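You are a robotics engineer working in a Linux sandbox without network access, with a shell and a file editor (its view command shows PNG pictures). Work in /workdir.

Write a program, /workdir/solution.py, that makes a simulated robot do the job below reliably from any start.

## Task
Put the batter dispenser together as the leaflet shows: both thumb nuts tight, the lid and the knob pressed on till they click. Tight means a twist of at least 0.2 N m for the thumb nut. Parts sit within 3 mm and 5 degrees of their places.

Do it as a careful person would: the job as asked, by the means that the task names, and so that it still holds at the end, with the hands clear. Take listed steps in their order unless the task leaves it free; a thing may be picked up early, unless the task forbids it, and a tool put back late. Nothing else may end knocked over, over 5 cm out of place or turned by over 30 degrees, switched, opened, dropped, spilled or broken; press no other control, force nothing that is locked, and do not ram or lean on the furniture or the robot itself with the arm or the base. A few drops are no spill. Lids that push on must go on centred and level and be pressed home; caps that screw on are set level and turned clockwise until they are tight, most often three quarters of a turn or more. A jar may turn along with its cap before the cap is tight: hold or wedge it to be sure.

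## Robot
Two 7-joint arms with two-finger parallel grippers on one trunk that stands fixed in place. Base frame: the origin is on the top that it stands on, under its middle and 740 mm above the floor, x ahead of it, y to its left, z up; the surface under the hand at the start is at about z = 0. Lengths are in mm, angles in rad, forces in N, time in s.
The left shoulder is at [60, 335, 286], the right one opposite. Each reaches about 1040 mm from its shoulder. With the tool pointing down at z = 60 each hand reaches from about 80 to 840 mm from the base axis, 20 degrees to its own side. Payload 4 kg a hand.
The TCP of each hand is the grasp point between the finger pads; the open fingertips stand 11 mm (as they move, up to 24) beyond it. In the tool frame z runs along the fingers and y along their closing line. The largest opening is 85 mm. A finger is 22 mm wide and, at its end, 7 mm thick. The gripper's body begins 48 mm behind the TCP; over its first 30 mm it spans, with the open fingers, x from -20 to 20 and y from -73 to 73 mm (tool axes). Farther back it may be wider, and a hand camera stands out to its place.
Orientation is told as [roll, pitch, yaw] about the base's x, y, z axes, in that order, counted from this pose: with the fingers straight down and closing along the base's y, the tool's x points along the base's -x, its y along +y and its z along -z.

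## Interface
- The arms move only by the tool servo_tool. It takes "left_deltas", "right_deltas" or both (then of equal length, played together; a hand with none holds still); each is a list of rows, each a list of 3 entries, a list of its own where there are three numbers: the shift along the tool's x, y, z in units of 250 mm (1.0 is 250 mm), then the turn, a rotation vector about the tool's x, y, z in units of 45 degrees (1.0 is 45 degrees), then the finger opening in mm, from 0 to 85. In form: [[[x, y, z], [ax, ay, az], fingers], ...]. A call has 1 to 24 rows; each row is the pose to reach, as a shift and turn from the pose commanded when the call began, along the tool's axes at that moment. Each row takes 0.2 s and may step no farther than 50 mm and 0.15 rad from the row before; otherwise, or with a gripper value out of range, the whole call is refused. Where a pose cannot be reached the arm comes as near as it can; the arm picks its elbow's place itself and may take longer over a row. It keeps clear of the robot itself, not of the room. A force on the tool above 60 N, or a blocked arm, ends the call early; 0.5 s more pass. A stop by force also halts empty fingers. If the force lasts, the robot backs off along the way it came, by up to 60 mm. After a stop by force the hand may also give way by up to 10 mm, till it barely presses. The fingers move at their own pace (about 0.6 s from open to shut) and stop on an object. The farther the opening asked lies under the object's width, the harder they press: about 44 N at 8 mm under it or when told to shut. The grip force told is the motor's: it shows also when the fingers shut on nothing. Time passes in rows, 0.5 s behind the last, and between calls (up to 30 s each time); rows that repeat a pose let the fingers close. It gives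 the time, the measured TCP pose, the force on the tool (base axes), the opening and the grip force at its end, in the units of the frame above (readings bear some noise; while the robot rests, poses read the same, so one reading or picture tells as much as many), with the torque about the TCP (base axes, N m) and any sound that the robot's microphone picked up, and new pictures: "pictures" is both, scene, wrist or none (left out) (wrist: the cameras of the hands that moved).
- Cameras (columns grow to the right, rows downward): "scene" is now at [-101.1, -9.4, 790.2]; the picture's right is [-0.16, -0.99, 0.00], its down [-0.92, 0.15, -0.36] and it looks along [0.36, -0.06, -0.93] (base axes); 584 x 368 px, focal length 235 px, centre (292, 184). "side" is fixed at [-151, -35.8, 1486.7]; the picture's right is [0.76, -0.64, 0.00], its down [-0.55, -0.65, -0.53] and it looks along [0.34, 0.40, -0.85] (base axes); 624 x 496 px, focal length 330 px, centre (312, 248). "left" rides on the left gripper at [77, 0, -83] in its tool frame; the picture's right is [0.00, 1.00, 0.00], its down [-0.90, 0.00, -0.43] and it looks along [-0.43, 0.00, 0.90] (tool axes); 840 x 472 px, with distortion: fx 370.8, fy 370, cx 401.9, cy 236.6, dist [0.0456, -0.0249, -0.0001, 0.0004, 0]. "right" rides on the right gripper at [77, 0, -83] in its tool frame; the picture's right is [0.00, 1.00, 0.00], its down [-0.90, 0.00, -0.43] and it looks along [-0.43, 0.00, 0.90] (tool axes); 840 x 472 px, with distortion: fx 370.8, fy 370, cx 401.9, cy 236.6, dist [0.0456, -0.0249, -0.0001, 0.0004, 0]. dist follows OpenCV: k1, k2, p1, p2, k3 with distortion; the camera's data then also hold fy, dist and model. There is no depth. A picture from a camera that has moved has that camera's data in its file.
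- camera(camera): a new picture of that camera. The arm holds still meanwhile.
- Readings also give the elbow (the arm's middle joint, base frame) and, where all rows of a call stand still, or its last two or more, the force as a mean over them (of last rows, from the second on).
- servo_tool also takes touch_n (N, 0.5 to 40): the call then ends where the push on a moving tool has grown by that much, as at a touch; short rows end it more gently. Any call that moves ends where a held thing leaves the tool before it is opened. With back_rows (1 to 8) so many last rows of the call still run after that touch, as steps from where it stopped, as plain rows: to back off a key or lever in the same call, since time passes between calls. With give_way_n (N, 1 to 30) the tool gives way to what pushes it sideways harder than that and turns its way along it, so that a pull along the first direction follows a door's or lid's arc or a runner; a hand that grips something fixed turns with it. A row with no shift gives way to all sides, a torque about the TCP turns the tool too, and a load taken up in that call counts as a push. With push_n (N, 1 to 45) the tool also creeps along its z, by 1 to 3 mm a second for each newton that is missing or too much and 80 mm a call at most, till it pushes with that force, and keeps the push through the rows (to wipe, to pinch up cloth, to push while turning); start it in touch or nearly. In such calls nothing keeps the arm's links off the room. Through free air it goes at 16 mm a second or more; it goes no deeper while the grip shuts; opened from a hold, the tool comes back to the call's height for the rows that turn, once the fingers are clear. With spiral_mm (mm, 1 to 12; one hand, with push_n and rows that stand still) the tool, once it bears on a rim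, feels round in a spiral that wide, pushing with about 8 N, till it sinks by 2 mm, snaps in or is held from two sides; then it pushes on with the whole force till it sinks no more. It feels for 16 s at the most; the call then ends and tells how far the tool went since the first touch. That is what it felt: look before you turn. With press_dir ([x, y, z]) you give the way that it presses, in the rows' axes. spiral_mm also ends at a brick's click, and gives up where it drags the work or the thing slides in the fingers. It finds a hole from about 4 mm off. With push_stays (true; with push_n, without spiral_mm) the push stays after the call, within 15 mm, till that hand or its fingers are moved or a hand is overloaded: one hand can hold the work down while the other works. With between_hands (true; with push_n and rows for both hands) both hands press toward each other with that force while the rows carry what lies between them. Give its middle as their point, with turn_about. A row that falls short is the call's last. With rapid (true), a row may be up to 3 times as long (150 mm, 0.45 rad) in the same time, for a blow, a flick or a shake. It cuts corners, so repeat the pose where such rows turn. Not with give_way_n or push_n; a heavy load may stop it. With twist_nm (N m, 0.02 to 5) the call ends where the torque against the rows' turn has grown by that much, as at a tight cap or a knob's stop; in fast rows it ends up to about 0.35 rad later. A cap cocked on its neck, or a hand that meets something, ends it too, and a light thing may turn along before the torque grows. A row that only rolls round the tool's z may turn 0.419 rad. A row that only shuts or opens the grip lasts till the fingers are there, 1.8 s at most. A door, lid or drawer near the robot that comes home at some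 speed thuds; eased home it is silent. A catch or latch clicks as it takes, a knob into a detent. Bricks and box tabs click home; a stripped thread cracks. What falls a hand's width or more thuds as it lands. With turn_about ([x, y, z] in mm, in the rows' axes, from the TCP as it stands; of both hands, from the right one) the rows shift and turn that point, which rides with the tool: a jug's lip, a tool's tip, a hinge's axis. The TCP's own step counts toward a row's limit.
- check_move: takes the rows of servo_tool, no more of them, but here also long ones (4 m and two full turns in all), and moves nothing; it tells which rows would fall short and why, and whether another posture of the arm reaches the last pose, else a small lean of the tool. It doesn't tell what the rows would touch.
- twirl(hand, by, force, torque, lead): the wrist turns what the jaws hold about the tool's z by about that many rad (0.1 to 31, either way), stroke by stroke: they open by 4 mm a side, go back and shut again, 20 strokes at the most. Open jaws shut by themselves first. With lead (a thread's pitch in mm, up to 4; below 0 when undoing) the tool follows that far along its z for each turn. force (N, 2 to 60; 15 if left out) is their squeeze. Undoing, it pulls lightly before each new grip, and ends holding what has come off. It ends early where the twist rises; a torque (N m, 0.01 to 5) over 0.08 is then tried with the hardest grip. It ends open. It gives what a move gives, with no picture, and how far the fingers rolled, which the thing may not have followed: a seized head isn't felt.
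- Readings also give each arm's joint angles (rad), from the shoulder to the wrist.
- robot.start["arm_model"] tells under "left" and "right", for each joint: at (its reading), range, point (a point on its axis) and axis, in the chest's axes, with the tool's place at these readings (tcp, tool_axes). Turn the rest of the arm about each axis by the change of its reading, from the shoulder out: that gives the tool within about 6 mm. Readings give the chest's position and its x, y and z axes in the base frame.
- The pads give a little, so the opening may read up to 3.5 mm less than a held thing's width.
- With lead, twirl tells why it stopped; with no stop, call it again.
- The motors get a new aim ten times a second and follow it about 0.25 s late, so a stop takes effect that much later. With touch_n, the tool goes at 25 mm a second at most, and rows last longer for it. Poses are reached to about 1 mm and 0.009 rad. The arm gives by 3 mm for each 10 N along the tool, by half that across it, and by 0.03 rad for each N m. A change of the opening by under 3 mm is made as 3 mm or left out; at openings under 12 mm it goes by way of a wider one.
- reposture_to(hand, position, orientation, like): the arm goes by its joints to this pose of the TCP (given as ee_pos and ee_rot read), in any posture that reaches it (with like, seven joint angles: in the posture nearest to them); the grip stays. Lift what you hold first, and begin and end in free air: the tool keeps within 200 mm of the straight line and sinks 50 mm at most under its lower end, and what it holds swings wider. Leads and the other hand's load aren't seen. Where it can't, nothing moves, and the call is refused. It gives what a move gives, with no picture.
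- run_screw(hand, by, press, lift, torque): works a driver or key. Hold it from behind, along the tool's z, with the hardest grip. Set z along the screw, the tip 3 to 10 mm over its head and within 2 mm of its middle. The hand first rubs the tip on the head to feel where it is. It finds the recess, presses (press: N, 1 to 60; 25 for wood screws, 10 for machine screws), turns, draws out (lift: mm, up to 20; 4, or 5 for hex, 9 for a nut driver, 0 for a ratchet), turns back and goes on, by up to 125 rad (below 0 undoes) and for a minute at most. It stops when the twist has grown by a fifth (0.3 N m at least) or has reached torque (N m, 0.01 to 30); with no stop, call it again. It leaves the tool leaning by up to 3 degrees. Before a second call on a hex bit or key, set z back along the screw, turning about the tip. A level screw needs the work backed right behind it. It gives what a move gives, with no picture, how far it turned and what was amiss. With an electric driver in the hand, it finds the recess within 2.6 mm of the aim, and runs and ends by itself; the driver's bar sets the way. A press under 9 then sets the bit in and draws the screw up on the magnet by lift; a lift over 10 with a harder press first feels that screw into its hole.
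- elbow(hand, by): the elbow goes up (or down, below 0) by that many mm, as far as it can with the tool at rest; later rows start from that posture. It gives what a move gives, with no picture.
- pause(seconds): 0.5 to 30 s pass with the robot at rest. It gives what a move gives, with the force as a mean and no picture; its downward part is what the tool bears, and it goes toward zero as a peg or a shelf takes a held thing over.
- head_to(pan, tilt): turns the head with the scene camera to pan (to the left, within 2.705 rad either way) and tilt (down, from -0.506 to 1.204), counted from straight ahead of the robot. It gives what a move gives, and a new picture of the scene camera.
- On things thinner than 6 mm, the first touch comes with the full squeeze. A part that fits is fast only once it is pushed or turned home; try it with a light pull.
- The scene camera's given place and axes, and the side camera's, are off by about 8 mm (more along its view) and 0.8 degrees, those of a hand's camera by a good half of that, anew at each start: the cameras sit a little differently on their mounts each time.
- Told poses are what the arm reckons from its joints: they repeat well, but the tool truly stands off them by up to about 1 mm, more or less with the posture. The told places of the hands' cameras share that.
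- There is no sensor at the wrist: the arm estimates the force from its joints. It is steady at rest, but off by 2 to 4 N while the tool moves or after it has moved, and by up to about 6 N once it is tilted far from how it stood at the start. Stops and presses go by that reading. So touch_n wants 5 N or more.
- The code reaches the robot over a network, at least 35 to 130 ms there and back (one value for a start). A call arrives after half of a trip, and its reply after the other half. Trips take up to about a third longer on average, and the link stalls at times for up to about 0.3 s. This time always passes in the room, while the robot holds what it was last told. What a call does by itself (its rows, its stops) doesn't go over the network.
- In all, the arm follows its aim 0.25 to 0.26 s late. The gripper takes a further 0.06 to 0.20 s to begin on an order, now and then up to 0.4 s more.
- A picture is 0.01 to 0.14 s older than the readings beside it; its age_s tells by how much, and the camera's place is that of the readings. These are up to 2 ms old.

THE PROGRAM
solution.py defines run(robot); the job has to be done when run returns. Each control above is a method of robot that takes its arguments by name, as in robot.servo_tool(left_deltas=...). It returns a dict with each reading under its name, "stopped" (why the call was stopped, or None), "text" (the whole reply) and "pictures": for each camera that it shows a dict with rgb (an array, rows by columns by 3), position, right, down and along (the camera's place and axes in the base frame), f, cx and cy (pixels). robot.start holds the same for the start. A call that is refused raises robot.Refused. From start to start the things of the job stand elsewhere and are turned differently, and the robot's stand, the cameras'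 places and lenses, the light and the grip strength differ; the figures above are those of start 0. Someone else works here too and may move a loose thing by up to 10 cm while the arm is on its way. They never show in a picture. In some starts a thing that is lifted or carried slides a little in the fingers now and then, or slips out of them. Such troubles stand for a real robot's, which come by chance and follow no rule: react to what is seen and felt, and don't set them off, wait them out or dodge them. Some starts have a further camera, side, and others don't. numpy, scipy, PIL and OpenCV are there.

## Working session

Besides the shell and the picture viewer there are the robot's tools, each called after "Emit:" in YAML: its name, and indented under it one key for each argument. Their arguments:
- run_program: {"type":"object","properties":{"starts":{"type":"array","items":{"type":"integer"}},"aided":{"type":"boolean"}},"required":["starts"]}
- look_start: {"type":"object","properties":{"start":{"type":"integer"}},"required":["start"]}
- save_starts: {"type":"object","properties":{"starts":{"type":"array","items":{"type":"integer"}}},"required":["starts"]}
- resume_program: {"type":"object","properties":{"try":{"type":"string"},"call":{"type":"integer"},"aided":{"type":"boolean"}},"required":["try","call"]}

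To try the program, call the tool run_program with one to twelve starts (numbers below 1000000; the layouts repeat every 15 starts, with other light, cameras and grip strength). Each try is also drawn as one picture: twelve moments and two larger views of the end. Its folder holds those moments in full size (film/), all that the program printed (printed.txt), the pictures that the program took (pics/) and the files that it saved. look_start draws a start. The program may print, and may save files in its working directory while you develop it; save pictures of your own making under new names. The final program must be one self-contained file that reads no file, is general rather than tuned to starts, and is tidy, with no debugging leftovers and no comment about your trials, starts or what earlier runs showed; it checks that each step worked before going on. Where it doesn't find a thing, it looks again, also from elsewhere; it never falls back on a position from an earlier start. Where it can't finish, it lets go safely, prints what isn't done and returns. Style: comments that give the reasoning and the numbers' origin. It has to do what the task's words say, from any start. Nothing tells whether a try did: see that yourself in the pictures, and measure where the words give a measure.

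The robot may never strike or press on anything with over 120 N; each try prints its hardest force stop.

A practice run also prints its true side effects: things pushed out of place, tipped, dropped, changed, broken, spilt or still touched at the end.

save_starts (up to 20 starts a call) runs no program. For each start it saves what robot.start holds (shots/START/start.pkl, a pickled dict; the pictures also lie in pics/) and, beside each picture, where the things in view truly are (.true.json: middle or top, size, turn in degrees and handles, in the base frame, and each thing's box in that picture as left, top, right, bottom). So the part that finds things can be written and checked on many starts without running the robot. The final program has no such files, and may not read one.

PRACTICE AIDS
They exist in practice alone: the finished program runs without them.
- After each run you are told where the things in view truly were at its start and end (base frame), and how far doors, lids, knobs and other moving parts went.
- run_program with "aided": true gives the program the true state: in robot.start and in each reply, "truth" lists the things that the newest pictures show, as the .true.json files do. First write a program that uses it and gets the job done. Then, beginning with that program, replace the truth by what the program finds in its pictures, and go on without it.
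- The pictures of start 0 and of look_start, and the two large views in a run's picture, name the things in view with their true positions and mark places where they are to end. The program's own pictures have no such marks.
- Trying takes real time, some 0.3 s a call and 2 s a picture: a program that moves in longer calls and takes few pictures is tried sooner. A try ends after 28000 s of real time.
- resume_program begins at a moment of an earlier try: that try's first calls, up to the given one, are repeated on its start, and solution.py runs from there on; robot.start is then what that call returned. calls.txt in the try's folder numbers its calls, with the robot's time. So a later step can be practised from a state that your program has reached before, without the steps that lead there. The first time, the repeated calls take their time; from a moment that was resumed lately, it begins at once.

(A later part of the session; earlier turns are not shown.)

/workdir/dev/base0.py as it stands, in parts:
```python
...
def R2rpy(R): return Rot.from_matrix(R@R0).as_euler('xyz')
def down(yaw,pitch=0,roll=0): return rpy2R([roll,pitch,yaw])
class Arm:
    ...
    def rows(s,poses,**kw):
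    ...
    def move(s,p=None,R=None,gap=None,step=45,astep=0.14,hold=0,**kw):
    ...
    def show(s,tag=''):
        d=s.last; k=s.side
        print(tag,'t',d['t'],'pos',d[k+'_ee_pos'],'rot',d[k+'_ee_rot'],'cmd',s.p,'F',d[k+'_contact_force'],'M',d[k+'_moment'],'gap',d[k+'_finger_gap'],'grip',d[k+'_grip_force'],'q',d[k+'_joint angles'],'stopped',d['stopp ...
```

View /tmp/a.png

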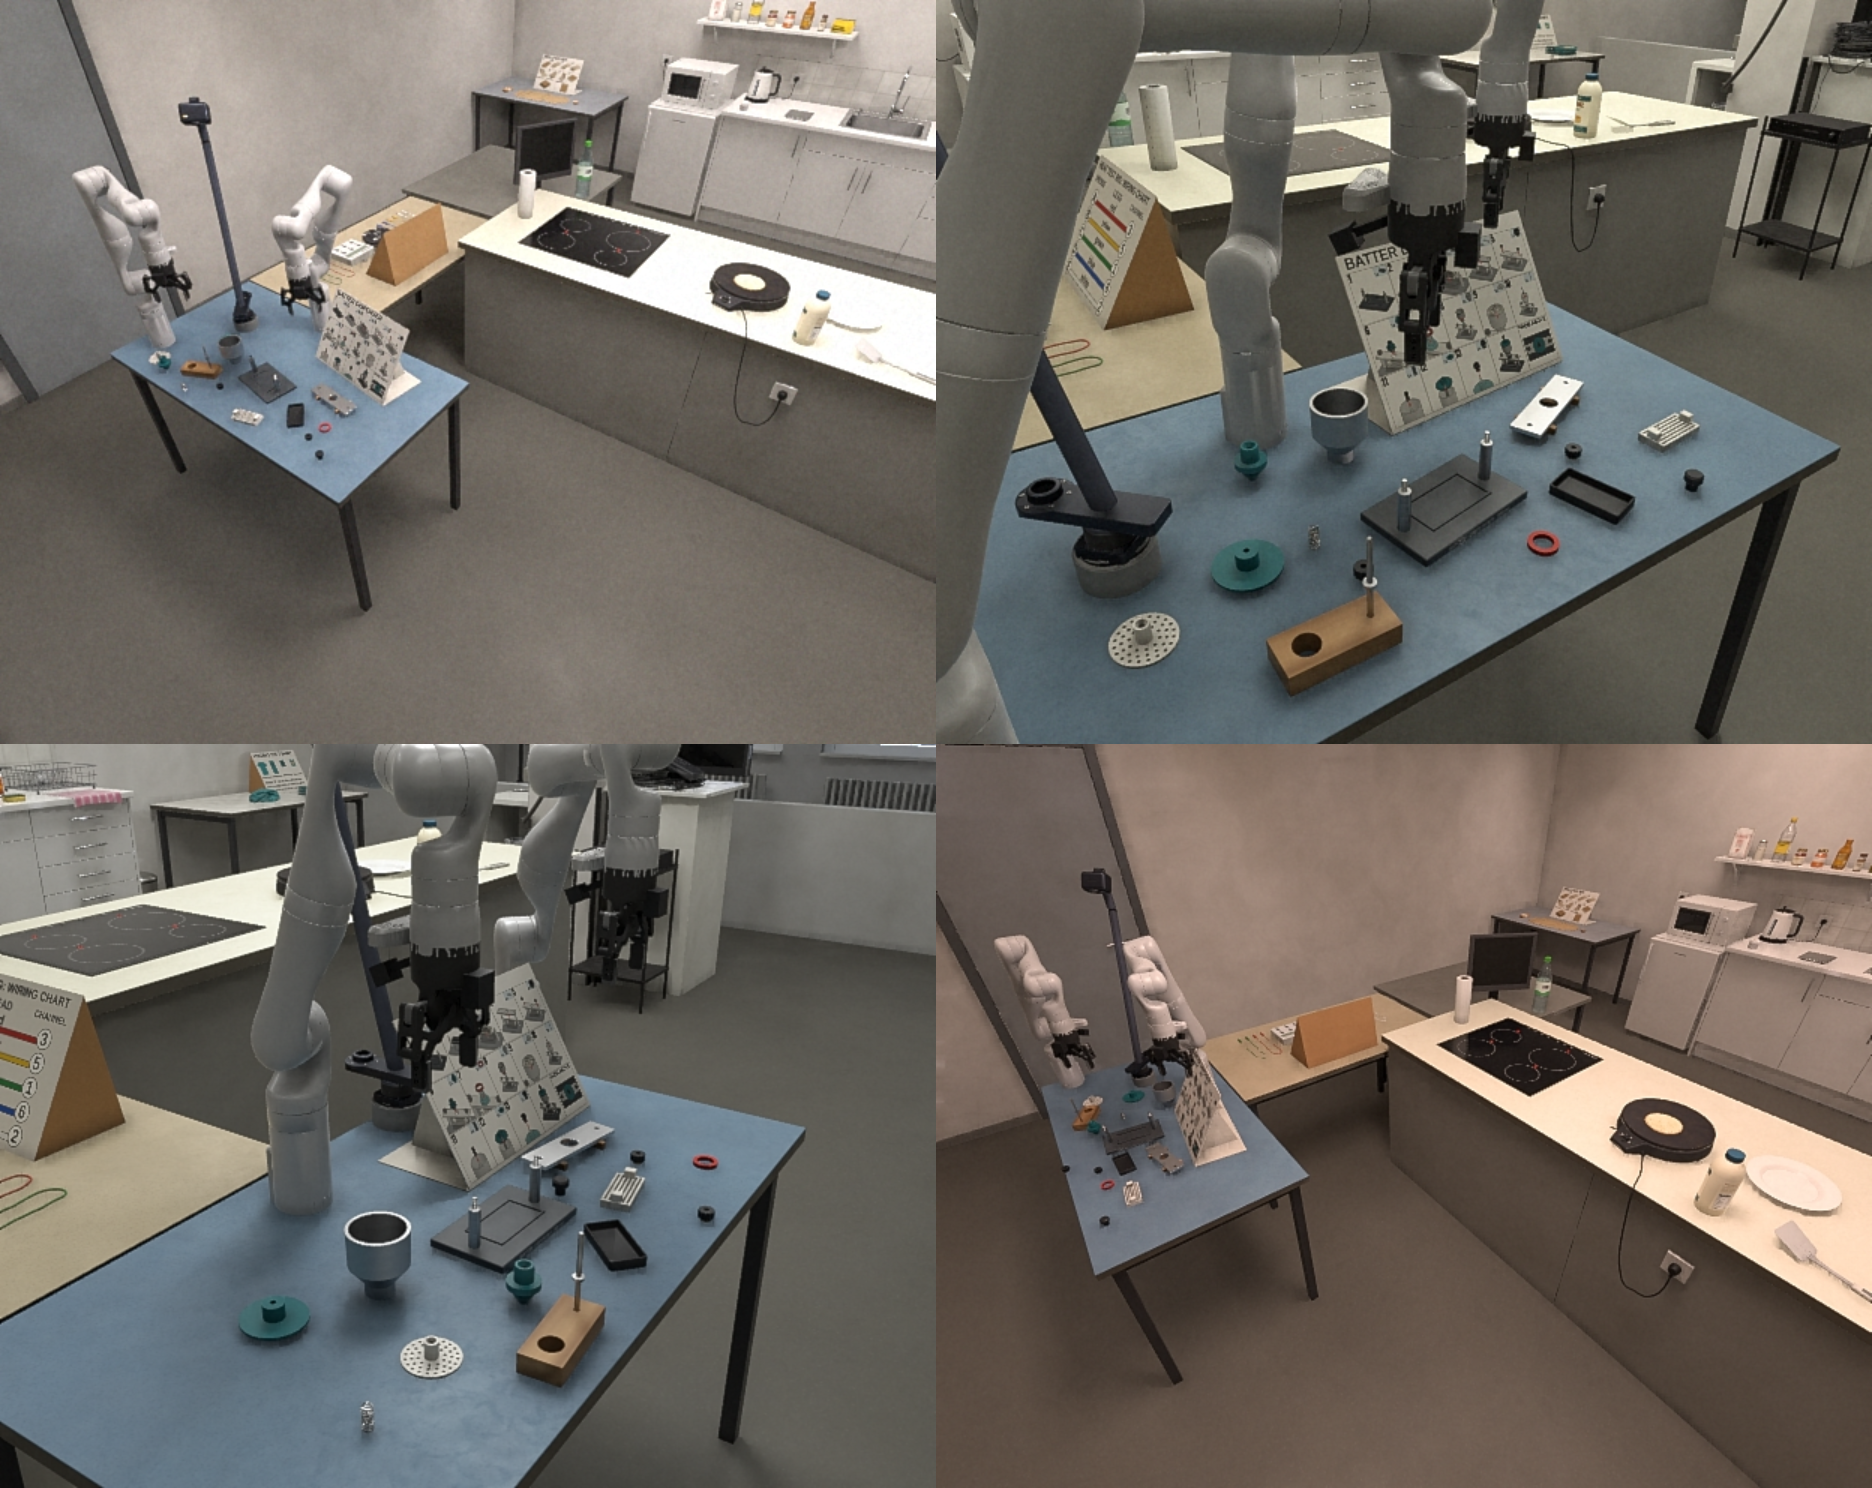

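```bash
cd /workdir; cat >> dev/base0.py <<'E'
class Kin:
    def __init__(s,start,side):
        m=start['arm_model'][side]
        s.P=np.array(m['point'])+start['chest position']; s.A=np.array(m['axis']); s.A/=np.linalg.norm(s.A,axis=1)[:,None]
        s.q0=np.array(m['at']); s.t=np.array(m['tcp'])+start['chest position']; s.R=np.array(m['tool_axes']).T; s.lim=np.array(m['range'])
    def fk(s,q):
        Q=np.eye(3); o=np.zeros(3); P=[];A=[]
        Rs=Rot.from_rotvec(s.A*(q-s.q0)[:,None]).as_matrix()
        for i in range(7):
            P.append(Q@s.P[i]+o); A.append(Q@s.A[i])
            o=o+Q@(s.P[i]-Rs[i]@s.P[i]); Q=Q@Rs[i]
        return Q@s.t+o,Q@s.R,np.array(P),np.array(A)
    def ik(s,p,R,q,it=100):
        q=np.array(q,float)
        for _ in range(it):
            t,Rt,P,A=s.fk(q)
            e=np.r_[(p-t)/300,Rot.from_matrix(R@Rt.T).as_rotvec()]
            if np.abs(e).max()<1e-3: return q,True
            J=np.vstack([np.cross(A,t-P).T/300,A.T])
            dq=J.T@np.linalg.solve(J@J.T+1e-3*np.eye(6),e)
            q=np.clip(q+dq*min(1,0.4/np.abs(dq).max()),s.lim[:,0]+.03,s.lim[:,1]-.03)
        return q,False
def yawof(R):
    return np.arctan2(-R[0,1],R[1,1])
def turn_to(A,p,yaw):
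    # straight down, choose the way round by joint 7
    sg=-1 if A.side=='left' else 1
    base=np.array([60,330. if A.side=='left' else -330])
    az=lambda p:np.arctan2(p[1]-base[1],p[0]-base[0])
    y0=yawof(A.R); q7=A.last[A.side+'_joint angles'][6]
    da=(az(p)-az(A.p)+np.pi)%(2*np.pi)-np.pi
    best=min([yaw-y0+2*np.pi*k for k in(-2,-1,0,1,2)],key=lambda d:abs(q7+sg*(d-da)))
    n=max(1,int(np.ceil(max(abs(best)/0.14,np.linalg.norm(p-A.p)/45))))
    p0=A.p.copy()
    poses=[(p0+(p-p0)*k/n,down(y0+best*k/n),A.gap) for k in range(1,n+1)]
    while poses:
        d=A.rows(poses[:20]); poses=poses[20:]
    return d
def lookat(campos,target):
    a=(target-campos); a=a/np.linalg.norm(a)
    y=np.arctan2(a[1],a[0]); el=np.arccos(-a[2])
    R=down(y,-(el-np.radians(25.5)))
    return campos-R@np.array([77,0,-83]),R
E
cat dev/base0.py > solution.py; cat >> solution.py <<'E'
def run(robot):
    L=Arm(robot,'left'); Rr=Arm(robot,'right')
    c=np.array([442,547,0.]); yaw=np.radians(44); u=np.array([np.cos(yaw),np.sin(yaw),0]); n=np.array([u[1],-u[0],0])
    Rr.move([300,-250,330]); Rr.show()
    L.move([494,510,340]); L.show()
    turn_to(L,np.array([580,400,300.]),yaw+np.pi/2); L.show()
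    for du,dn,z,tz in [(0,330,330,170),(-130,220,330,230),(0,220,330,230),(130,220,330,230),(130,240,240,150),(0,240,240,150),(-130,240,240,150),(-130,240,190,70),(0,240,190,70),(130,240,190,70)]:
        p,R=lookat(c+u*du+n*dn+[0,0,z],c+u*du+n*30+[0,0,tz+25])
        print(p,R2rpy(R))
        d=L.move(p,R); L.show(); print([l for l in d['text'].split('\n') if 'reach' in l])
        d=robot.camera(camera='left')
E
```

```text
(no output)
```

Emit:
run_program:
  starts: [0]
  aided: true

```text
start 0: the program ran to its end; ended at 30 s after 24 calls; force stops 0; side effects: none; picture: runs/003_start0/film.png
truly, at the start (base frame, mm): dispenser stand middle [369.0, 147.0, 48.0], turned 42.0 degrees; drip tray middle [727.0, 371.0, 9.0], turned -114.0 degrees; drip grid middle [605.0, 223.0, 14.0], turned 43.0 degrees; bridge plate middle [529.0, 349.0, 18.0], turned 45.0 degrees; nozzle middle [230.0, 303.0, 30.0], turned 110.0 degrees; seal ring middle [603.0, 124.0, 4.0], turned -65.0 degrees; hopper middle [143.0, 106.0, 50.0], turned -136.0 degrees; strainer middle [234.0, -229.0, 14.0], turned 128.0 degrees; valve rod middle [340.0, -74.0, 72.0], turned 35.0 degrees; thumb nut middle [555.0, 273.0, 9.0], turned 77.0 degrees; thumb nut middle [534.0, 59.0, 9.0], turned 36.0 degrees; hopper lid middle [80.0, -95.0, 17.0], turned 161.0 degrees; lift knob middle [704.0, 186.0, 14.0], turned 11.0 degrees; leaflet middle [442.0, 547.0, 133.0], turned 44.0 degrees; drying block middle [303.0, -100.0, 15.0], turned 35.0 degrees; wooden rest middle [529.0, 349.0, 7.0], turned 45.0 degrees
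truly, at the end (base frame, mm): dispenser stand middle [369.0, 147.0, 48.0], turned 42.0 degrees; drip tray middle [727.0, 371.0, 9.0], turned -114.0 degrees; drip grid middle [605.0, 223.0, 14.0], turned 43.0 degrees; bridge plate middle [529.0, 349.0, 18.0], turned 45.0 degrees; nozzle middle [230.0, 303.0, 30.0], turned 110.0 degrees; seal ring middle [603.0, 124.0, 4.0], turned -65.0 degrees; hopper middle [143.0, 106.0, 50.0], turned -136.0 degrees; strainer middle [234.0, -229.0, 14.0], turned 128.0 degrees; valve rod middle [340.0, -74.0, 72.0], turned 35.0 degrees; spring middle [212.0, -76.0, 16.0], turned -22.0 degrees; thumb nut middle [555.0, 273.0, 9.0], turned 77.0 degrees; thumb nut middle [534.0, 59.0, 9.0], turned 36.0 degrees; hopper lid middle [80.0, -95.0, 17.0], turned 161.0 degrees; lift knob middle [704.0, 186.0, 14.0], turned 11.0 degrees; leaflet middle [442.0, 547.0, 133.0], turned 44.0 degrees; wooden rest middle [529.0, 349.0, 7.0], turned 45.0 degrees
topped None
['left hand out of reach, approached as far as the arm can: row 6 (row 6: joint 6 at its end (1 is at the shoulder); short by 3.0 mm and 0.122 rad)']
[422.87 379.66 321.73] [ 0.   -0.75  2.34]
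 t 15.6 pos [420.9, 382.8, 305.1] rot [-0.021, -0.634, 2.333] cmd [422.87 379.66 321.73] F [-0.3, 1.6, 2.5] M [-0.32, -0.04, 0.11] gap 85.1 grip 0.1 q [0.456, 0.496, 0.452, 1.445, 0.25, 1.684, 0.785] stopped None
[]
[516.39 469.97 321.73] [ 0.   -0.75  2.34]
 t 17.6 pos [515.2, 471.4, 308.3] rot [-0.023, -0.633, 2.333] cmd [516.39 469.97 321.73] F [-1.9, 1.3, -0.2] M [-0.07, -0.15, 0.05] gap 85.1 grip 0.0 q [0.206, 0.705, 0.457, 1.066, 0.253, 1.752, 1.023] stopped None
[]
[609.9  560.27 321.73] [ 0.   -0.75  2.34]
 t 19.8 pos [608.3, 560.1, 309.7] rot [-0.033, -0.632, 2.341] cmd [609.9  560.27 321.73] F [-1.4, 0.4, 0.7] M [-0.22, -0.25, 0.04] gap 85.1 grip 0.1 q [-0.042, 1.072, 0.705, 0.309, 0.009, 2.049, 1.297] stopped None
[]
[623.59 546.1  240.3 ] [ 0.   -0.83  2.34]
 t 20.9 pos [630.2, 540.7, 232.8] rot [-0.024, -0.714, 2.337] cmd [623.59 546.1  240.3 ] F [-1.6, -0.3, 1.4] M [-0.09, -0.29, -0.08] gap 85.1 grip 0.0 q [-0.014, 1.229, 0.696, 0.243, 0.017, 2.047, 1.201] stopped None
[]
[530.07 455.8  240.3 ] [ 0.   -0.83  2.34]
 t 23.4 pos [536.5, 452.3, 229.1] rot [-0.024, -0.709, 2.339] cmd [530.07 455.8  240.3 ] F [-0.5, 0.5, 1.9] M [-0.1, -0.13, 0.02] gap 85.1 grip 0.0 q [0.358, 0.913, 0.731, 1.077, 0.061, 1.665, 1.059] stopped None
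[]
[436.56 365.49 240.3 ] [ 0.   -0.83  2.34]
 t 24.8 pos [440.8, 363.1, 227.0] rot [-0.029, -0.709, 2.339] cmd [436.56 365.49 240.3 ] F [0.6, 1.2, 2.1] M [-0.26, 0.01, 0.17] gap 85.1 grip 0.1 q [0.634, 0.731, 0.726, 1.463, 0.082, 1.56, 0.857] stopped None
[]
[437.14 364.89 176.22] [ 0.   -0.7   2.34]
 t 25.9 pos [447.9, 358.3, 163.0] rot [-0.02, -0.59, 2.337] cmd [437.14 364.89 176.22] F [-0.9, 1.3, 1.9] M [-0.25, -0.24, 0.18] gap 85.1 grip 0.1 q [0.607, 0.759, 0.705, 1.569, -0.021, 1.351, 0.86] stopped None
[]
[530.66 455.19 176.22] [ 0.   -0.7   2.34]
 t 28.0 pos [542.8, 446.1, 165.5] rot [-0.025, -0.586, 2.337] cmd [530.66 455.19 176.22] F [-1.1, -0.5, 1.5] M [-0.1, -0.17, -0.02] gap 85.1 grip 0.2 q [0.333, 0.913, 0.67, 1.206, -0.012, 1.464, 1.018] stopped None
[]
[624.17 545.5  176.22] [ 0.   -0.7   2.34]
 t 29.4 pos [637.1, 534.6, 168.5] rot [-0.021, -0.586, 2.337] cmd [624.17 545.5  176.22] F [0.2, 2.3, 0.5] M [-0.45, -0.15, 0.3] gap 85.1 grip 0.1 q [0.037, 1.169, 0.651, 0.553, -0.058, 1.765, 1.138] stopped None
[]
```

```bash
cd /workdir; cat > dev/mont.py <<'E'
import sys,cv2,numpy as np,os
# mont.py out cols scale files...
out,cols,sc=sys.argv[1],int(sys.argv[2]),float(sys.argv[3])
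ims=[]
for f in sys.argv[4:]:
    i=cv2.resize(cv2.imread(f),None,fx=sc,fy=sc,interpolation=cv2.INTER_AREA if sc<1 else cv2.INTER_CUBIC)
    cv2.putText(i,'/'.join(f.split('/')[-3::2])[-34:],(3,14),0,0.5,(0,255,255),1); ims.append(i)
h=max(i.shape[0] for i in ims); w=max(i.shape[1] for i in ims)
ims=[cv2.copyMakeBorder(i,0,h-i.shape[0],0,w-i.shape[1],0) for i in ims]
while len(ims)%cols: ims.append(ims[0]*0)
cv2.imwrite(out,np.vstack([np.hstack(ims[r:r+cols]) for r in range(0,len(ims),cols)]))
E
ls runs/003_start0/pics/*left.png; python3 - <<'E'
import cv2,glob,numpy as np
fs=sorted(glob.glob('runs/003_start0/pics/*left.png'))[1:]
ims=[cv2.imread(f)[::-1,::-1] for f in fs]
cv2.imwrite('/tmp/a.png',np.vstack([np.hstack(ims[r:r+2]) for r in range(0,10,2)]))
E
```

```text
runs/003_start0/pics/000_left.png
runs/003_start0/pics/007_left.png
runs/003_start0/pics/010_left.png
runs/003_start0/pics/012_left.png
runs/003_start0/pics/015_left.png
runs/003_start0/pics/017_left.png
runs/003_start0/pics/019_left.png
runs/003_start0/pics/021_left.png
runs/003_start0/pics/024_left.png
runs/003_start0/pics/026_left.png
runs/003_start0/pics/028_left.png
```

View /tmp/a.png

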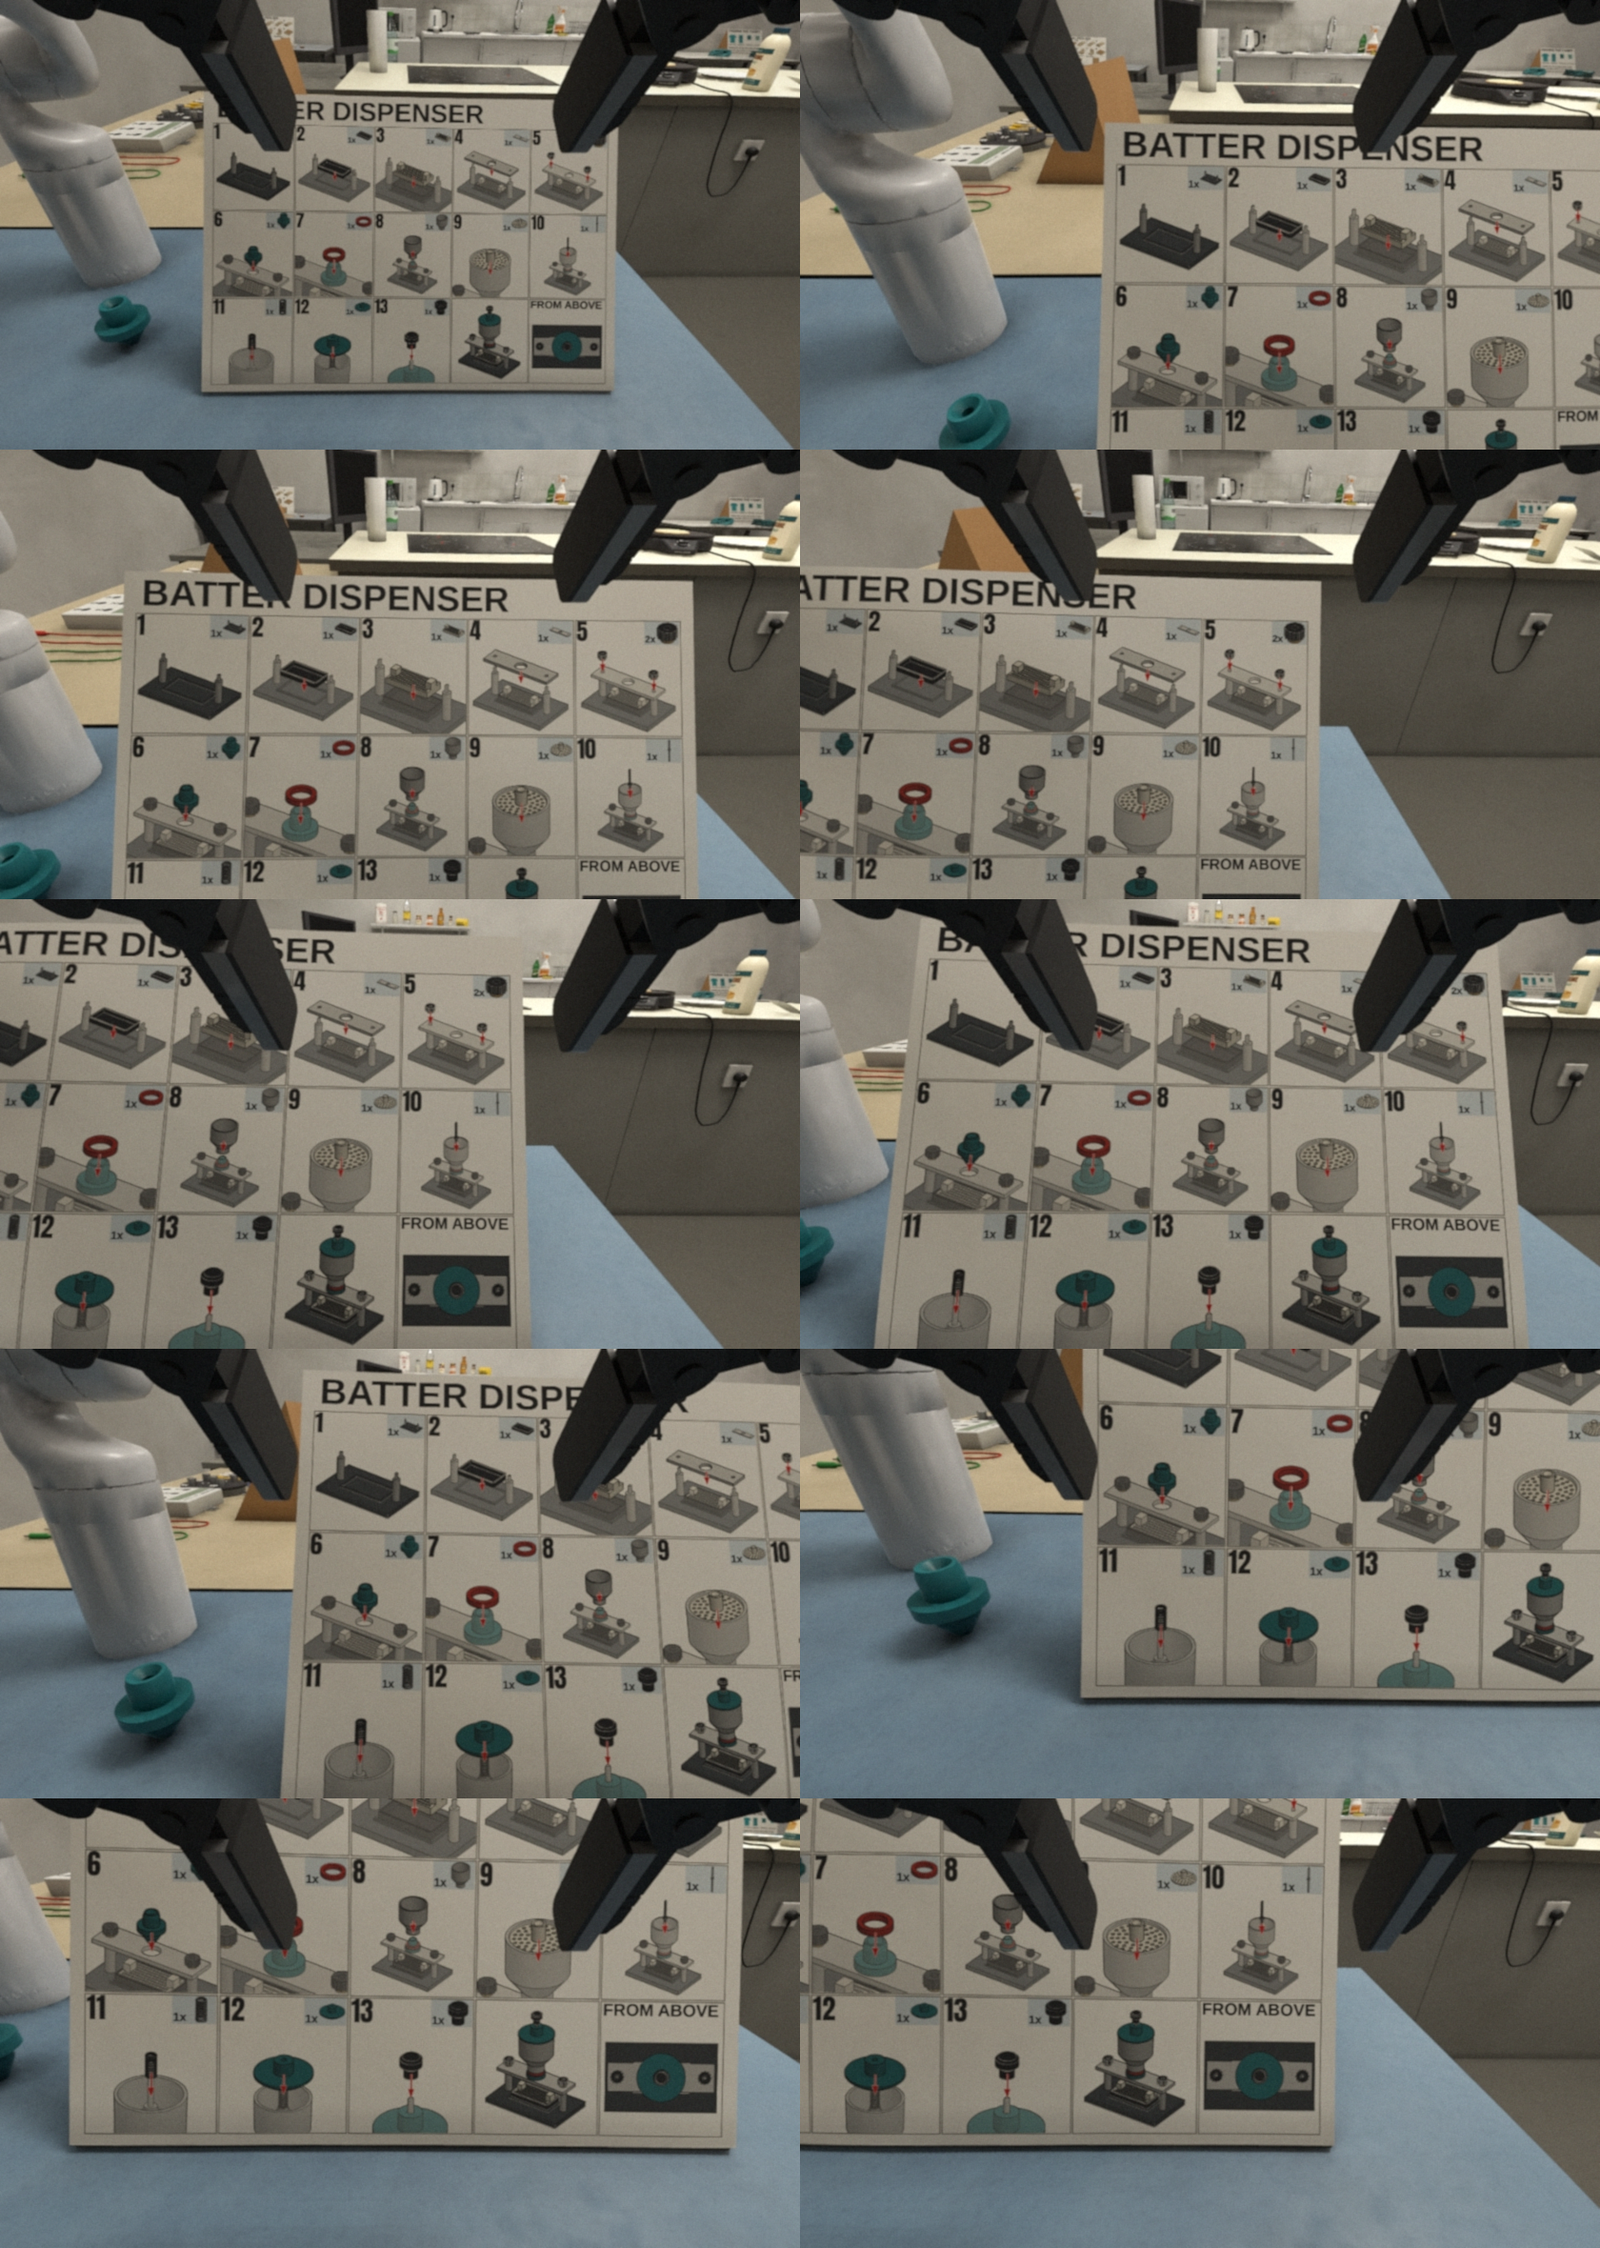

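```bash
cd /workdir; python3 - <<'E'
import cv2,glob,numpy as np
g=lambda n:cv2.imread(f'runs/003_start0/pics/{n:03d}_left.png')[::-1,::-1]
a=cv2.resize(g(12)[160:470,130:730],None,fx=3,fy=3,interpolation=cv2.INTER_CUBIC)
b=cv2.resize(g(26)[50:360,80:770],(1800,809),interpolation=cv2.INTER_CUBIC)
cv2.imwrite('/tmp/a.png',np.clip(np.vstack([a,b])*1.4,0,255))
E
```

```text
[ WARN:0@0.190] global loadsave.cpp:1063 imwrite_ Unsupported depth image for selected encoder is fallbacked to CV_8U.
```

View /tmp/a.png

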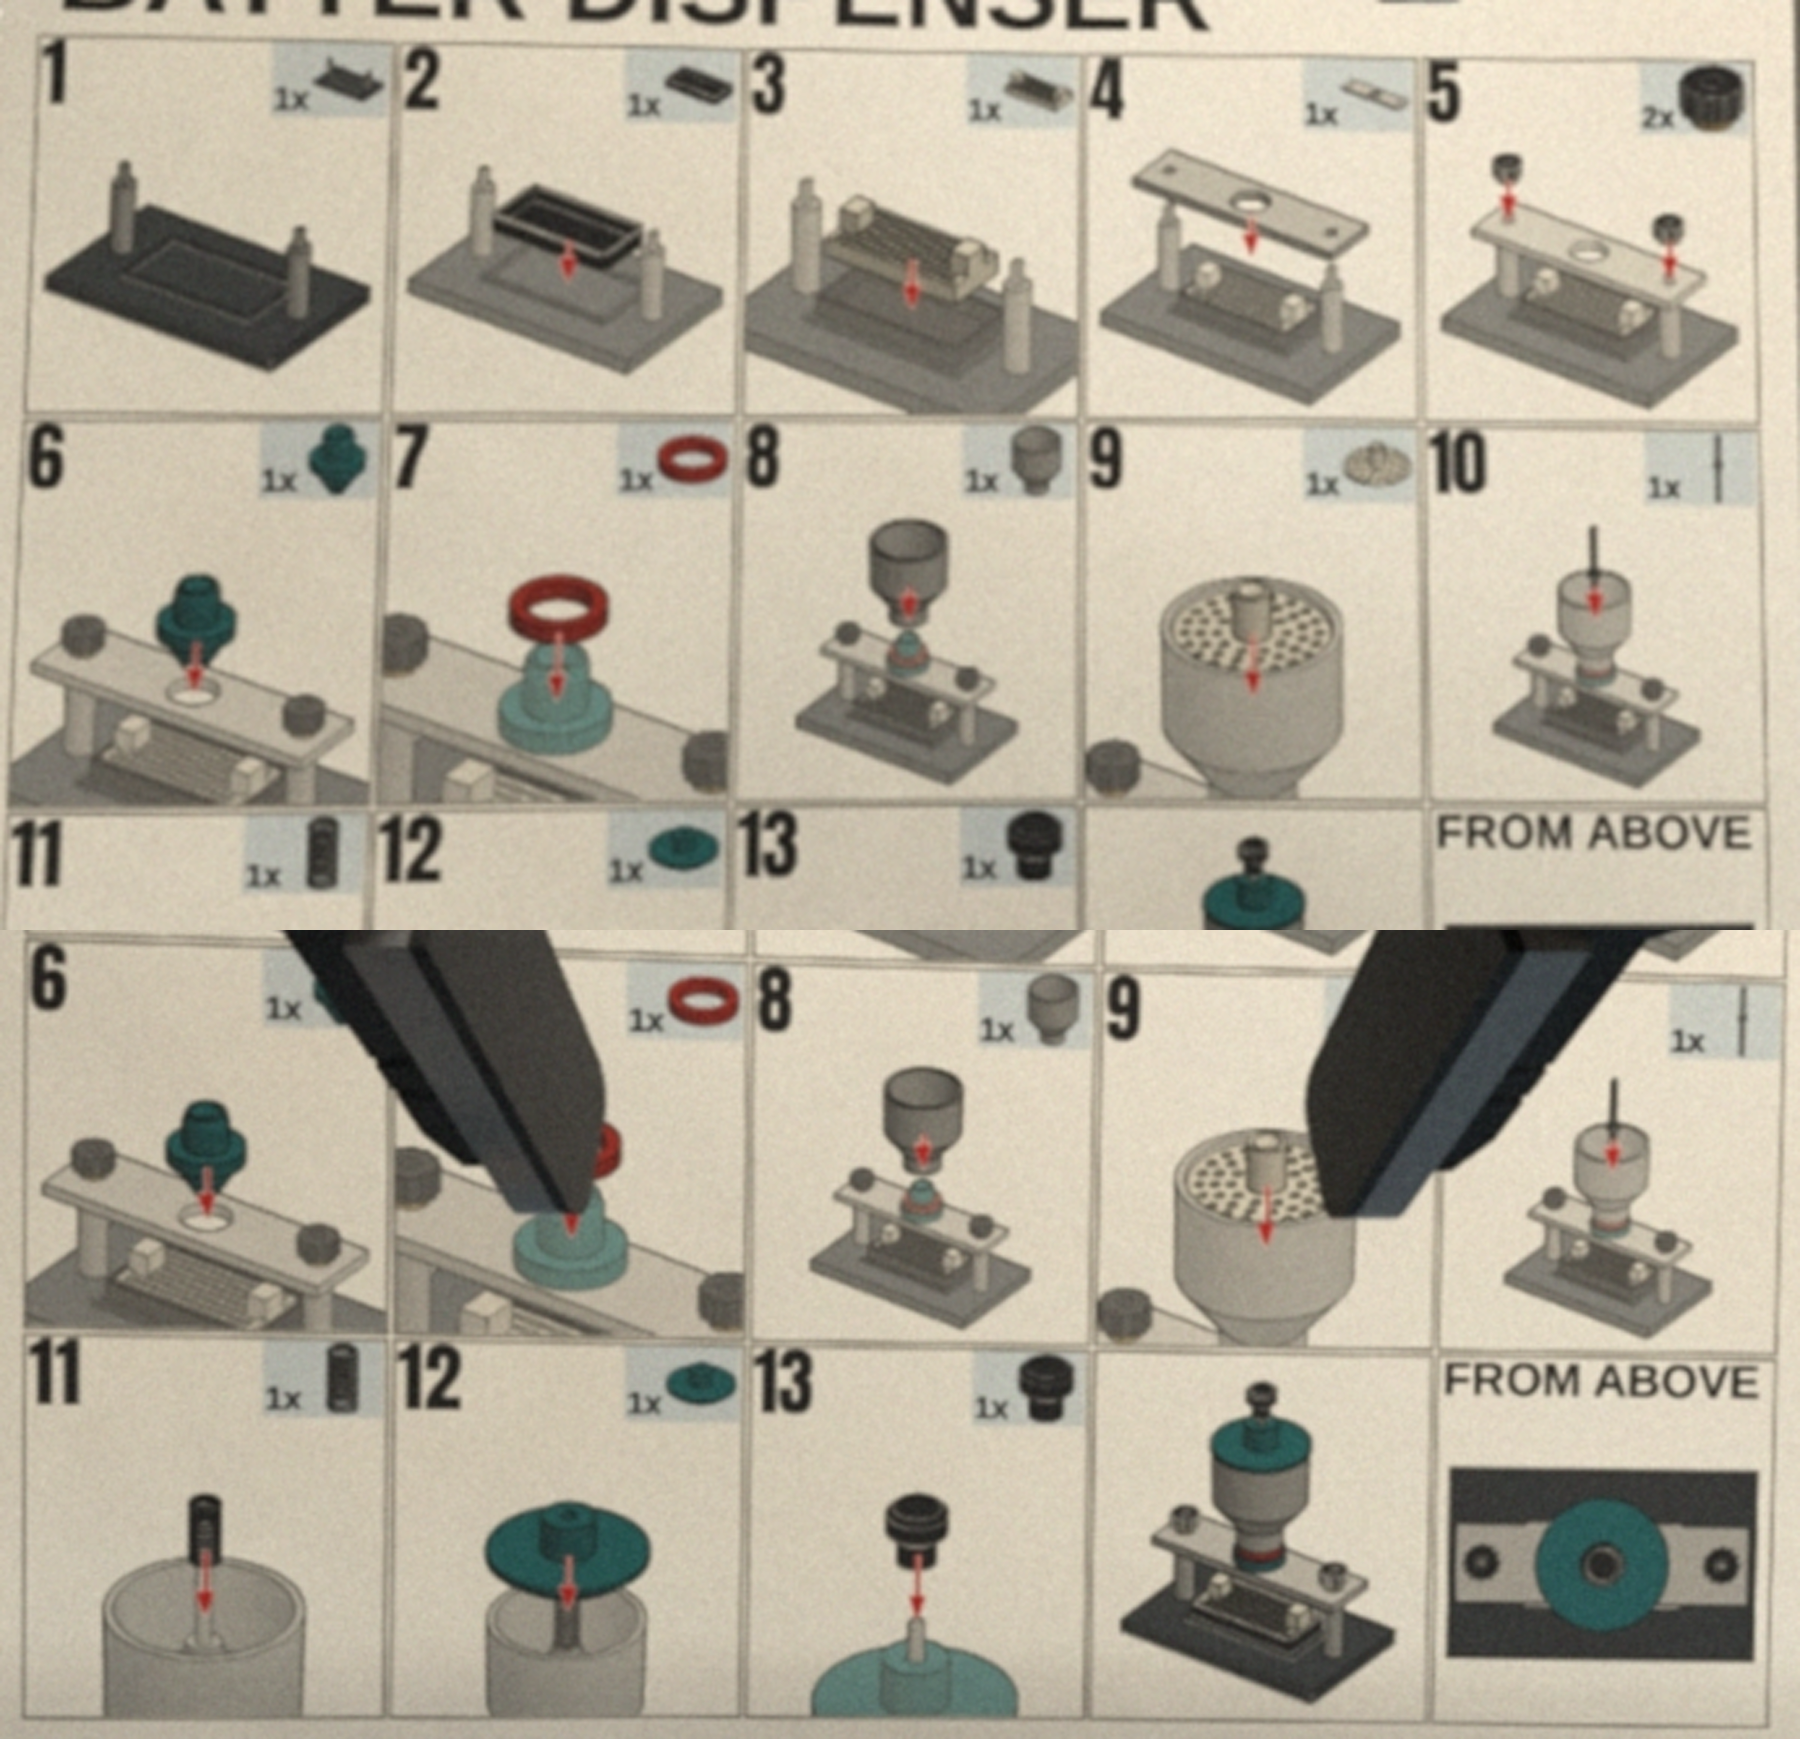

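```bash
cd /workdir; cat > dev/base1.py <<'E'
import numpy as np, cv2, json, time, pickle
from scipy.spatial.transform import Rotation as Rot
np.set_printoptions(suppress=True,precision=2,linewidth=200)
R0=np.diag([-1.,1,-1])
def rpy2R(r): return Rot.from_euler('xyz',r).as_matrix()@R0
def R2rpy(R): return Rot.from_matrix(R@R0).as_euler('xyz')
def down(yaw,pitch=0,roll=0): return rpy2R([roll,pitch,yaw])
def wrap(a): return (a+np.pi)%(2*np.pi)-np.pi
def yawof(R): return np.arctan2(-R[0,1],R[1,1])
def Rz(a): return Rot.from_rotvec([0,0,a]).as_matrix()
TRUTH={}
LOG=[]
class Arm:
    def __init__(s,robot,side):
        s.r=robot; s.side=side; s.sync(robot.start); s.gap=min(85,robot.start[side+'_finger_gap'])
        s.base=np.array([60,330. if side=='left' else -330]); s.sg=-1 if side=='left' else 1
    def sync(s,d):
        s.last=d
        s.p=np.array(d[s.side+'_ee_pos'],float); s.R=rpy2R(d[s.side+'_ee_rot']); s.q=d[s.side+'_joint angles']
        s.F=np.array(d[s.side+'_contact_force']); s.width=d[s.side+'_finger_gap']
        for t in d.get('truth',[]) or []:
            TRUTH[t['name']]=t
    def rows(s,poses,**kw):
        rows=[]
        for p,R,g in poses:
            rows.append([list(map(float,s.R.T@(p-s.p)/250)),list(map(float,Rot.from_matrix(s.R.T@R).as_rotvec()/(np.pi/4))),float(g)])
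        d=s.r.servo_tool(**{s.side+'_deltas':rows},**kw)
        s.gap=poses[-1][2]; s.sync(d); s.notes(d)
        return d
    def notes(s,d):
        for l in d['text'].split('\n'):
            if not l.startswith(('t:','left_','right_','chest','head pan','left joints','right joints','truth')): print('   NOTE',l[:300])
    def play(s,poses,**kw):
        while poses:
            d=s.rows(poses[:20],**kw); poses=poses[20:]
            if d['stopped'] or 'out of reach' in d['text']: break
        return d
    def move(s,p=None,R=None,gap=None,step=40,astep=0.13,hold=0,**kw):
        p=s.p.copy() if p is None else np.array(p,float); R=s.R if R is None else R; gap=s.gap if gap is None else gap
        rv=Rot.from_matrix(s.R.T@R).as_rotvec()
        n=max(1,int(np.ceil(max(np.linalg.norm(p-s.p)/step,np.linalg.norm(rv)/astep))))
        poses=[(s.p+(p-s.p)*k/n,s.R@Rot.from_rotvec(rv*k/n).as_matrix(),gap) for k in range(1,n+1)]
        poses+=[poses[-1]]*hold
        return s.play(poses,**kw)
    def az(s,p): return np.arctan2(p[1]-s.base[1],p[0]-s.base[0])
    def goto(s,p,R):
        p=np.array(p,float)
        y0=yawof(s.R); y1=yawof(R); da=wrap(s.az(p)-s.az(s.p))
        best=min([y1-y0+2*np.pi*k for k in(-2,-1,0,1,2)],key=lambda d:abs(s.q[6]+s.sg*(d-da)))
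        T0=Rot.from_matrix(Rz(-y0)@s.R@R0).as_rotvec(); T1=Rot.from_matrix(Rz(-y1)@R@R0).as_rotvec()
        r0=np.linalg.norm(s.p[:2]-s.base); r1=np.linalg.norm(p[:2]-s.base); a0=s.az(s.p)
        n=max(1,int(np.ceil(max((abs(best)+np.linalg.norm(T1-T0))/0.13,np.linalg.norm([r1-r0,da*max(r0,r1),p[2]-s.p[2]])/42))))
        poses=[]
        for k in range(1,n+1):
            u=k/n; r=r0+(r1-r0)*u; a=a0+da*u
            poses.append((np.r_[s.base+r*np.array([np.cos(a),np.sin(a)]),s.p[2]+(p[2]-s.p[2])*u],Rz(y0+best*u)@Rot.from_rotvec(T0+(T1-T0)*u).as_matrix()@R0,s.gap))
        return s.play(poses)
    def grip(s,g): return s.rows([(s.p,s.R,g)])
    def snap(s,tag='',cam=None):
        cam=cam or s.side
        d=s.r.camera(camera=cam); s.sync(d)
        LOG.append(dict(tag=tag,cam=cam,pic=d['pictures'][cam],read={k:v for k,v in d.items() if k not in('pictures','text')}))
        return d['pictures'][cam]
    def show(s,tag=''):
        d=s.last; k=s.side
        print(tag,'t',d['t'],'pos',d[k+'_ee_pos'],'rot',d[k+'_ee_rot'],'F',d[k+'_contact_force'],'M',d[k+'_moment'],'gap',d[k+'_finger_gap'],'grip',d[k+'_grip_force'],'q',d[k+'_joint angles'],'stopped',d['stopped'])
def view(target,yaw,el,dist):
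    a=np.array([np.cos(yaw)*np.sin(el),np.sin(yaw)*np.sin(el),-np.cos(el)])
    R=down(yaw,-(el-np.radians(25.5)))
    return np.array(target)-a*dist-R@np.array([77,0,-83]),R
def savelog(): pickle.dump(LOG,open('log.pkl','wb'))
E
cat dev/base1.py > solution.py; cat >> solution.py <<'E'
def run(robot):
    L=Arm(robot,'left'); Rr=Arm(robot,'right')
    Rr.goto([200,-750,330],down(-1.5)); Rr.show()
    L.move([520,400,330]);
    rad=np.radians
    P={'stand':([369,147,50],260),'tray':([727,371,9],200),'grid':([605,223,14],190),'bridge':([529,349,18],230),'nut':([534,59,9],160),'ring':([603,124,4],160),'knob':([704,186,14],160),'rod':([340,-74,80],230),'strainer':([234,-229,14],180),'spring':([212,-76,16],170),'lid':([80,-95,17],190),'hopper':([143,106,60],230)}
    for name,(c,dist) in P.items():
        c=np.array(c,float); az=L.az(c); far=np.linalg.norm(c[:2]-L.base)>520
        views=[(az+2.0,25),(az+1.0,50),(az+.6,62),(az-1.0,5)]
        if name in('lid','hopper'): views=[(az-1.0,25),(az-1.5,50),(az-1.8,10)]
        if name in('rod','spring','strainer'): views=[(az+2,25),(az+1.0,25),(az-1.0,55),(az-1.5,10)]
        if name=='bridge': views=[(az+2,25),(az+2,55),(az-1.0,15)]
        for yaw,el in views:
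            p,R=view(c,yaw,rad(el),dist)
            h=np.array([0,0,max(0,200-p[2])])
            L.move(L.p+[0,0,max(0,200-L.p[2])]); L.goto(p+h,R); L.move(p,R); L.show(name); L.snap(name)
    savelog()
E
```

```text
(no output)
```

Emit:
run_program:
  starts: [0]
  aided: true

```text
start 0: the program crashed; ended at 18 s after 8 calls; force stops 0; side effects: none; picture: runs/004_start0/film.png
truly, at the start (base frame, mm): dispenser stand middle [369.0, 147.0, 48.0], turned 42.0 degrees; drip tray middle [727.0, 371.0, 9.0], turned -114.0 degrees; drip grid middle [605.0, 223.0, 14.0], turned 43.0 degrees; bridge plate middle [529.0, 349.0, 18.0], turned 45.0 degrees; nozzle middle [230.0, 303.0, 30.0], turned 110.0 degrees; seal ring middle [603.0, 124.0, 4.0], turned -65.0 degrees; hopper middle [143.0, 106.0, 50.0], turned -136.0 degrees; strainer middle [234.0, -229.0, 14.0], turned 128.0 degrees; valve rod middle [340.0, -74.0, 72.0], turned 35.0 degrees; thumb nut middle [555.0, 273.0, 9.0], turned 77.0 degrees; thumb nut middle [534.0, 59.0, 9.0], turned 36.0 degrees; hopper lid middle [80.0, -95.0, 17.0], turned 161.0 degrees; lift knob middle [704.0, 186.0, 14.0], turned 11.0 degrees; leaflet middle [442.0, 547.0, 133.0], turned 44.0 degrees; drying block middle [303.0, -100.0, 15.0], turned 35.0 degrees; wooden rest middle [529.0, 349.0, 7.0], turned 45.0 degrees
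truly, at the end (base frame, mm): dispenser stand middle [369.0, 147.0, 48.0], turned 42.0 degrees; drip tray middle [727.0, 371.0, 9.0], turned -114.0 degrees; drip grid middle [605.0, 223.0, 14.0], turned 43.0 degrees; bridge plate middle [529.0, 349.0, 18.0], turned 45.0 degrees; nozzle middle [230.0, 303.0, 30.0], turned 110.0 degrees; seal ring middle [603.0, 124.0, 4.0], turned -65.0 degrees; hopper middle [143.0, 106.0, 50.0], turned -136.0 degrees; strainer middle [234.0, -229.0, 14.0], turned 128.0 degrees; valve rod middle [340.0, -74.0, 72.0], turned 35.0 degrees; thumb nut middle [555.0, 273.0, 9.0], turned 77.0 degrees; thumb nut middle [534.0, 59.0, 9.0], turned 36.0 degrees; hopper lid middle [80.0, -95.0, 17.0], turned 161.0 degrees; lift knob middle [704.0, 186.0, 14.0], turned 11.0 degrees; drying block middle [303.0, -100.0, 15.0], turned 35.0 degrees; wooden rest middle [529.0, 349.0, 7.0], turned 45.0 degrees
 t 6.4 pos [199.6, -749.6, 329.8] rot [0.002, 0.002, -1.506] F [0.5, 0.9, 1.3] M [-0.02, -0.02, -0.15] gap 85.1 grip 0.2 q [-0.862, 0.339, 0.567, 1.415, -0.183, 1.442, 3.063] stopped None
stand t 18.2 pos [365.2, 113.1, 201.6] rot [-0.005, 0.013, 1.463] F [-0.4, -0.6, -0.5] M [0.04, -0.02, 0.13] gap 85.1 grip 0.0 q [0.236, 0.314, -0.475, 1.894, 0.164, 0.963, 0.897] stopped None
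Traceback (most recent call last):
  File "solution.py", line 87, in run
    L.move(L.p+[0,0,max(0,200-L.p[2])]); L.goto(p+h,R); L.move(p,R); L.show(name); L.snap(name)
                                                                                   ~~~~~~^^^^^^
  File "solution.py", line 61, in snap
    d=s.r.camera(camera=cam); s.sync(d)
                              ~~~~~~^^^
  File "solution.py", line 19, in sync
    s.p=np.array(d[s.side+'_ee_pos'],float); s.R=rpy2R(d[s.side+'_ee_rot']); s.q=d[s.side+'_joint angles']
                 ~^^^^^^^^^^^^^^^^^^
KeyError: 'left_ee_pos'
```

```bash
cd /workdir; ls runs/004_start0; cut -c 1-230 runs/004_start0/printed.txt
```

```text
calls.txt
film
film.png
pics
printed.txt
solution.py
 t 6.4 pos [199.6, -749.6, 329.8] rot [0.002, 0.002, -1.506] F [0.5, 0.9, 1.3] M [-0.02, -0.02, -0.15] gap 85.1 grip 0.2 q [-0.862, 0.339, 0.567, 1.415, -0.183, 1.442, 3.063] stopped None
stand t 18.2 pos [365.2, 113.1, 201.6] rot [-0.005, 0.013, 1.463] F [-0.4, -0.6, -0.5] M [0.04, -0.02, 0.13] gap 85.1 grip 0.0 q [0.236, 0.314, -0.475, 1.894, 0.164, 0.963, 0.897] stopped None
Traceback (most recent call last):
  File "solution.py", line 87, in run
    L.move(L.p+[0,0,max(0,200-L.p[2])]); L.goto(p+h,R); L.move(p,R); L.show(name); L.snap(name)
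                                                                                   ~~~~~~^^^^^^
  File "solution.py", line 61, in snap
    d=s.r.camera(camera=cam); s.sync(d)
                              ~~~~~~^^^
  File "solution.py", line 19, in sync
    s.p=np.array(d[s.side+'_ee_pos'],float); s.R=rpy2R(d[s.side+'_ee_rot']); s.q=d[s.side+'_joint angles']
                 ~^^^^^^^^^^^^^^^^^^
KeyError: 'left_ee_pos'
```

```bash
cd /workdir; sed -i "s/d=s.r.camera(camera=cam); s.sync(d)/d=s.r.camera(camera=cam)/; s/read={k:v for k,v in d.items() if k not in('pictures','text')}/truth=d.get('truth'),read={k:v for k,v in s.last.items() if k not in('pictures','text')}/" dev/base1.py solution.py
```

```text
(no output)
```

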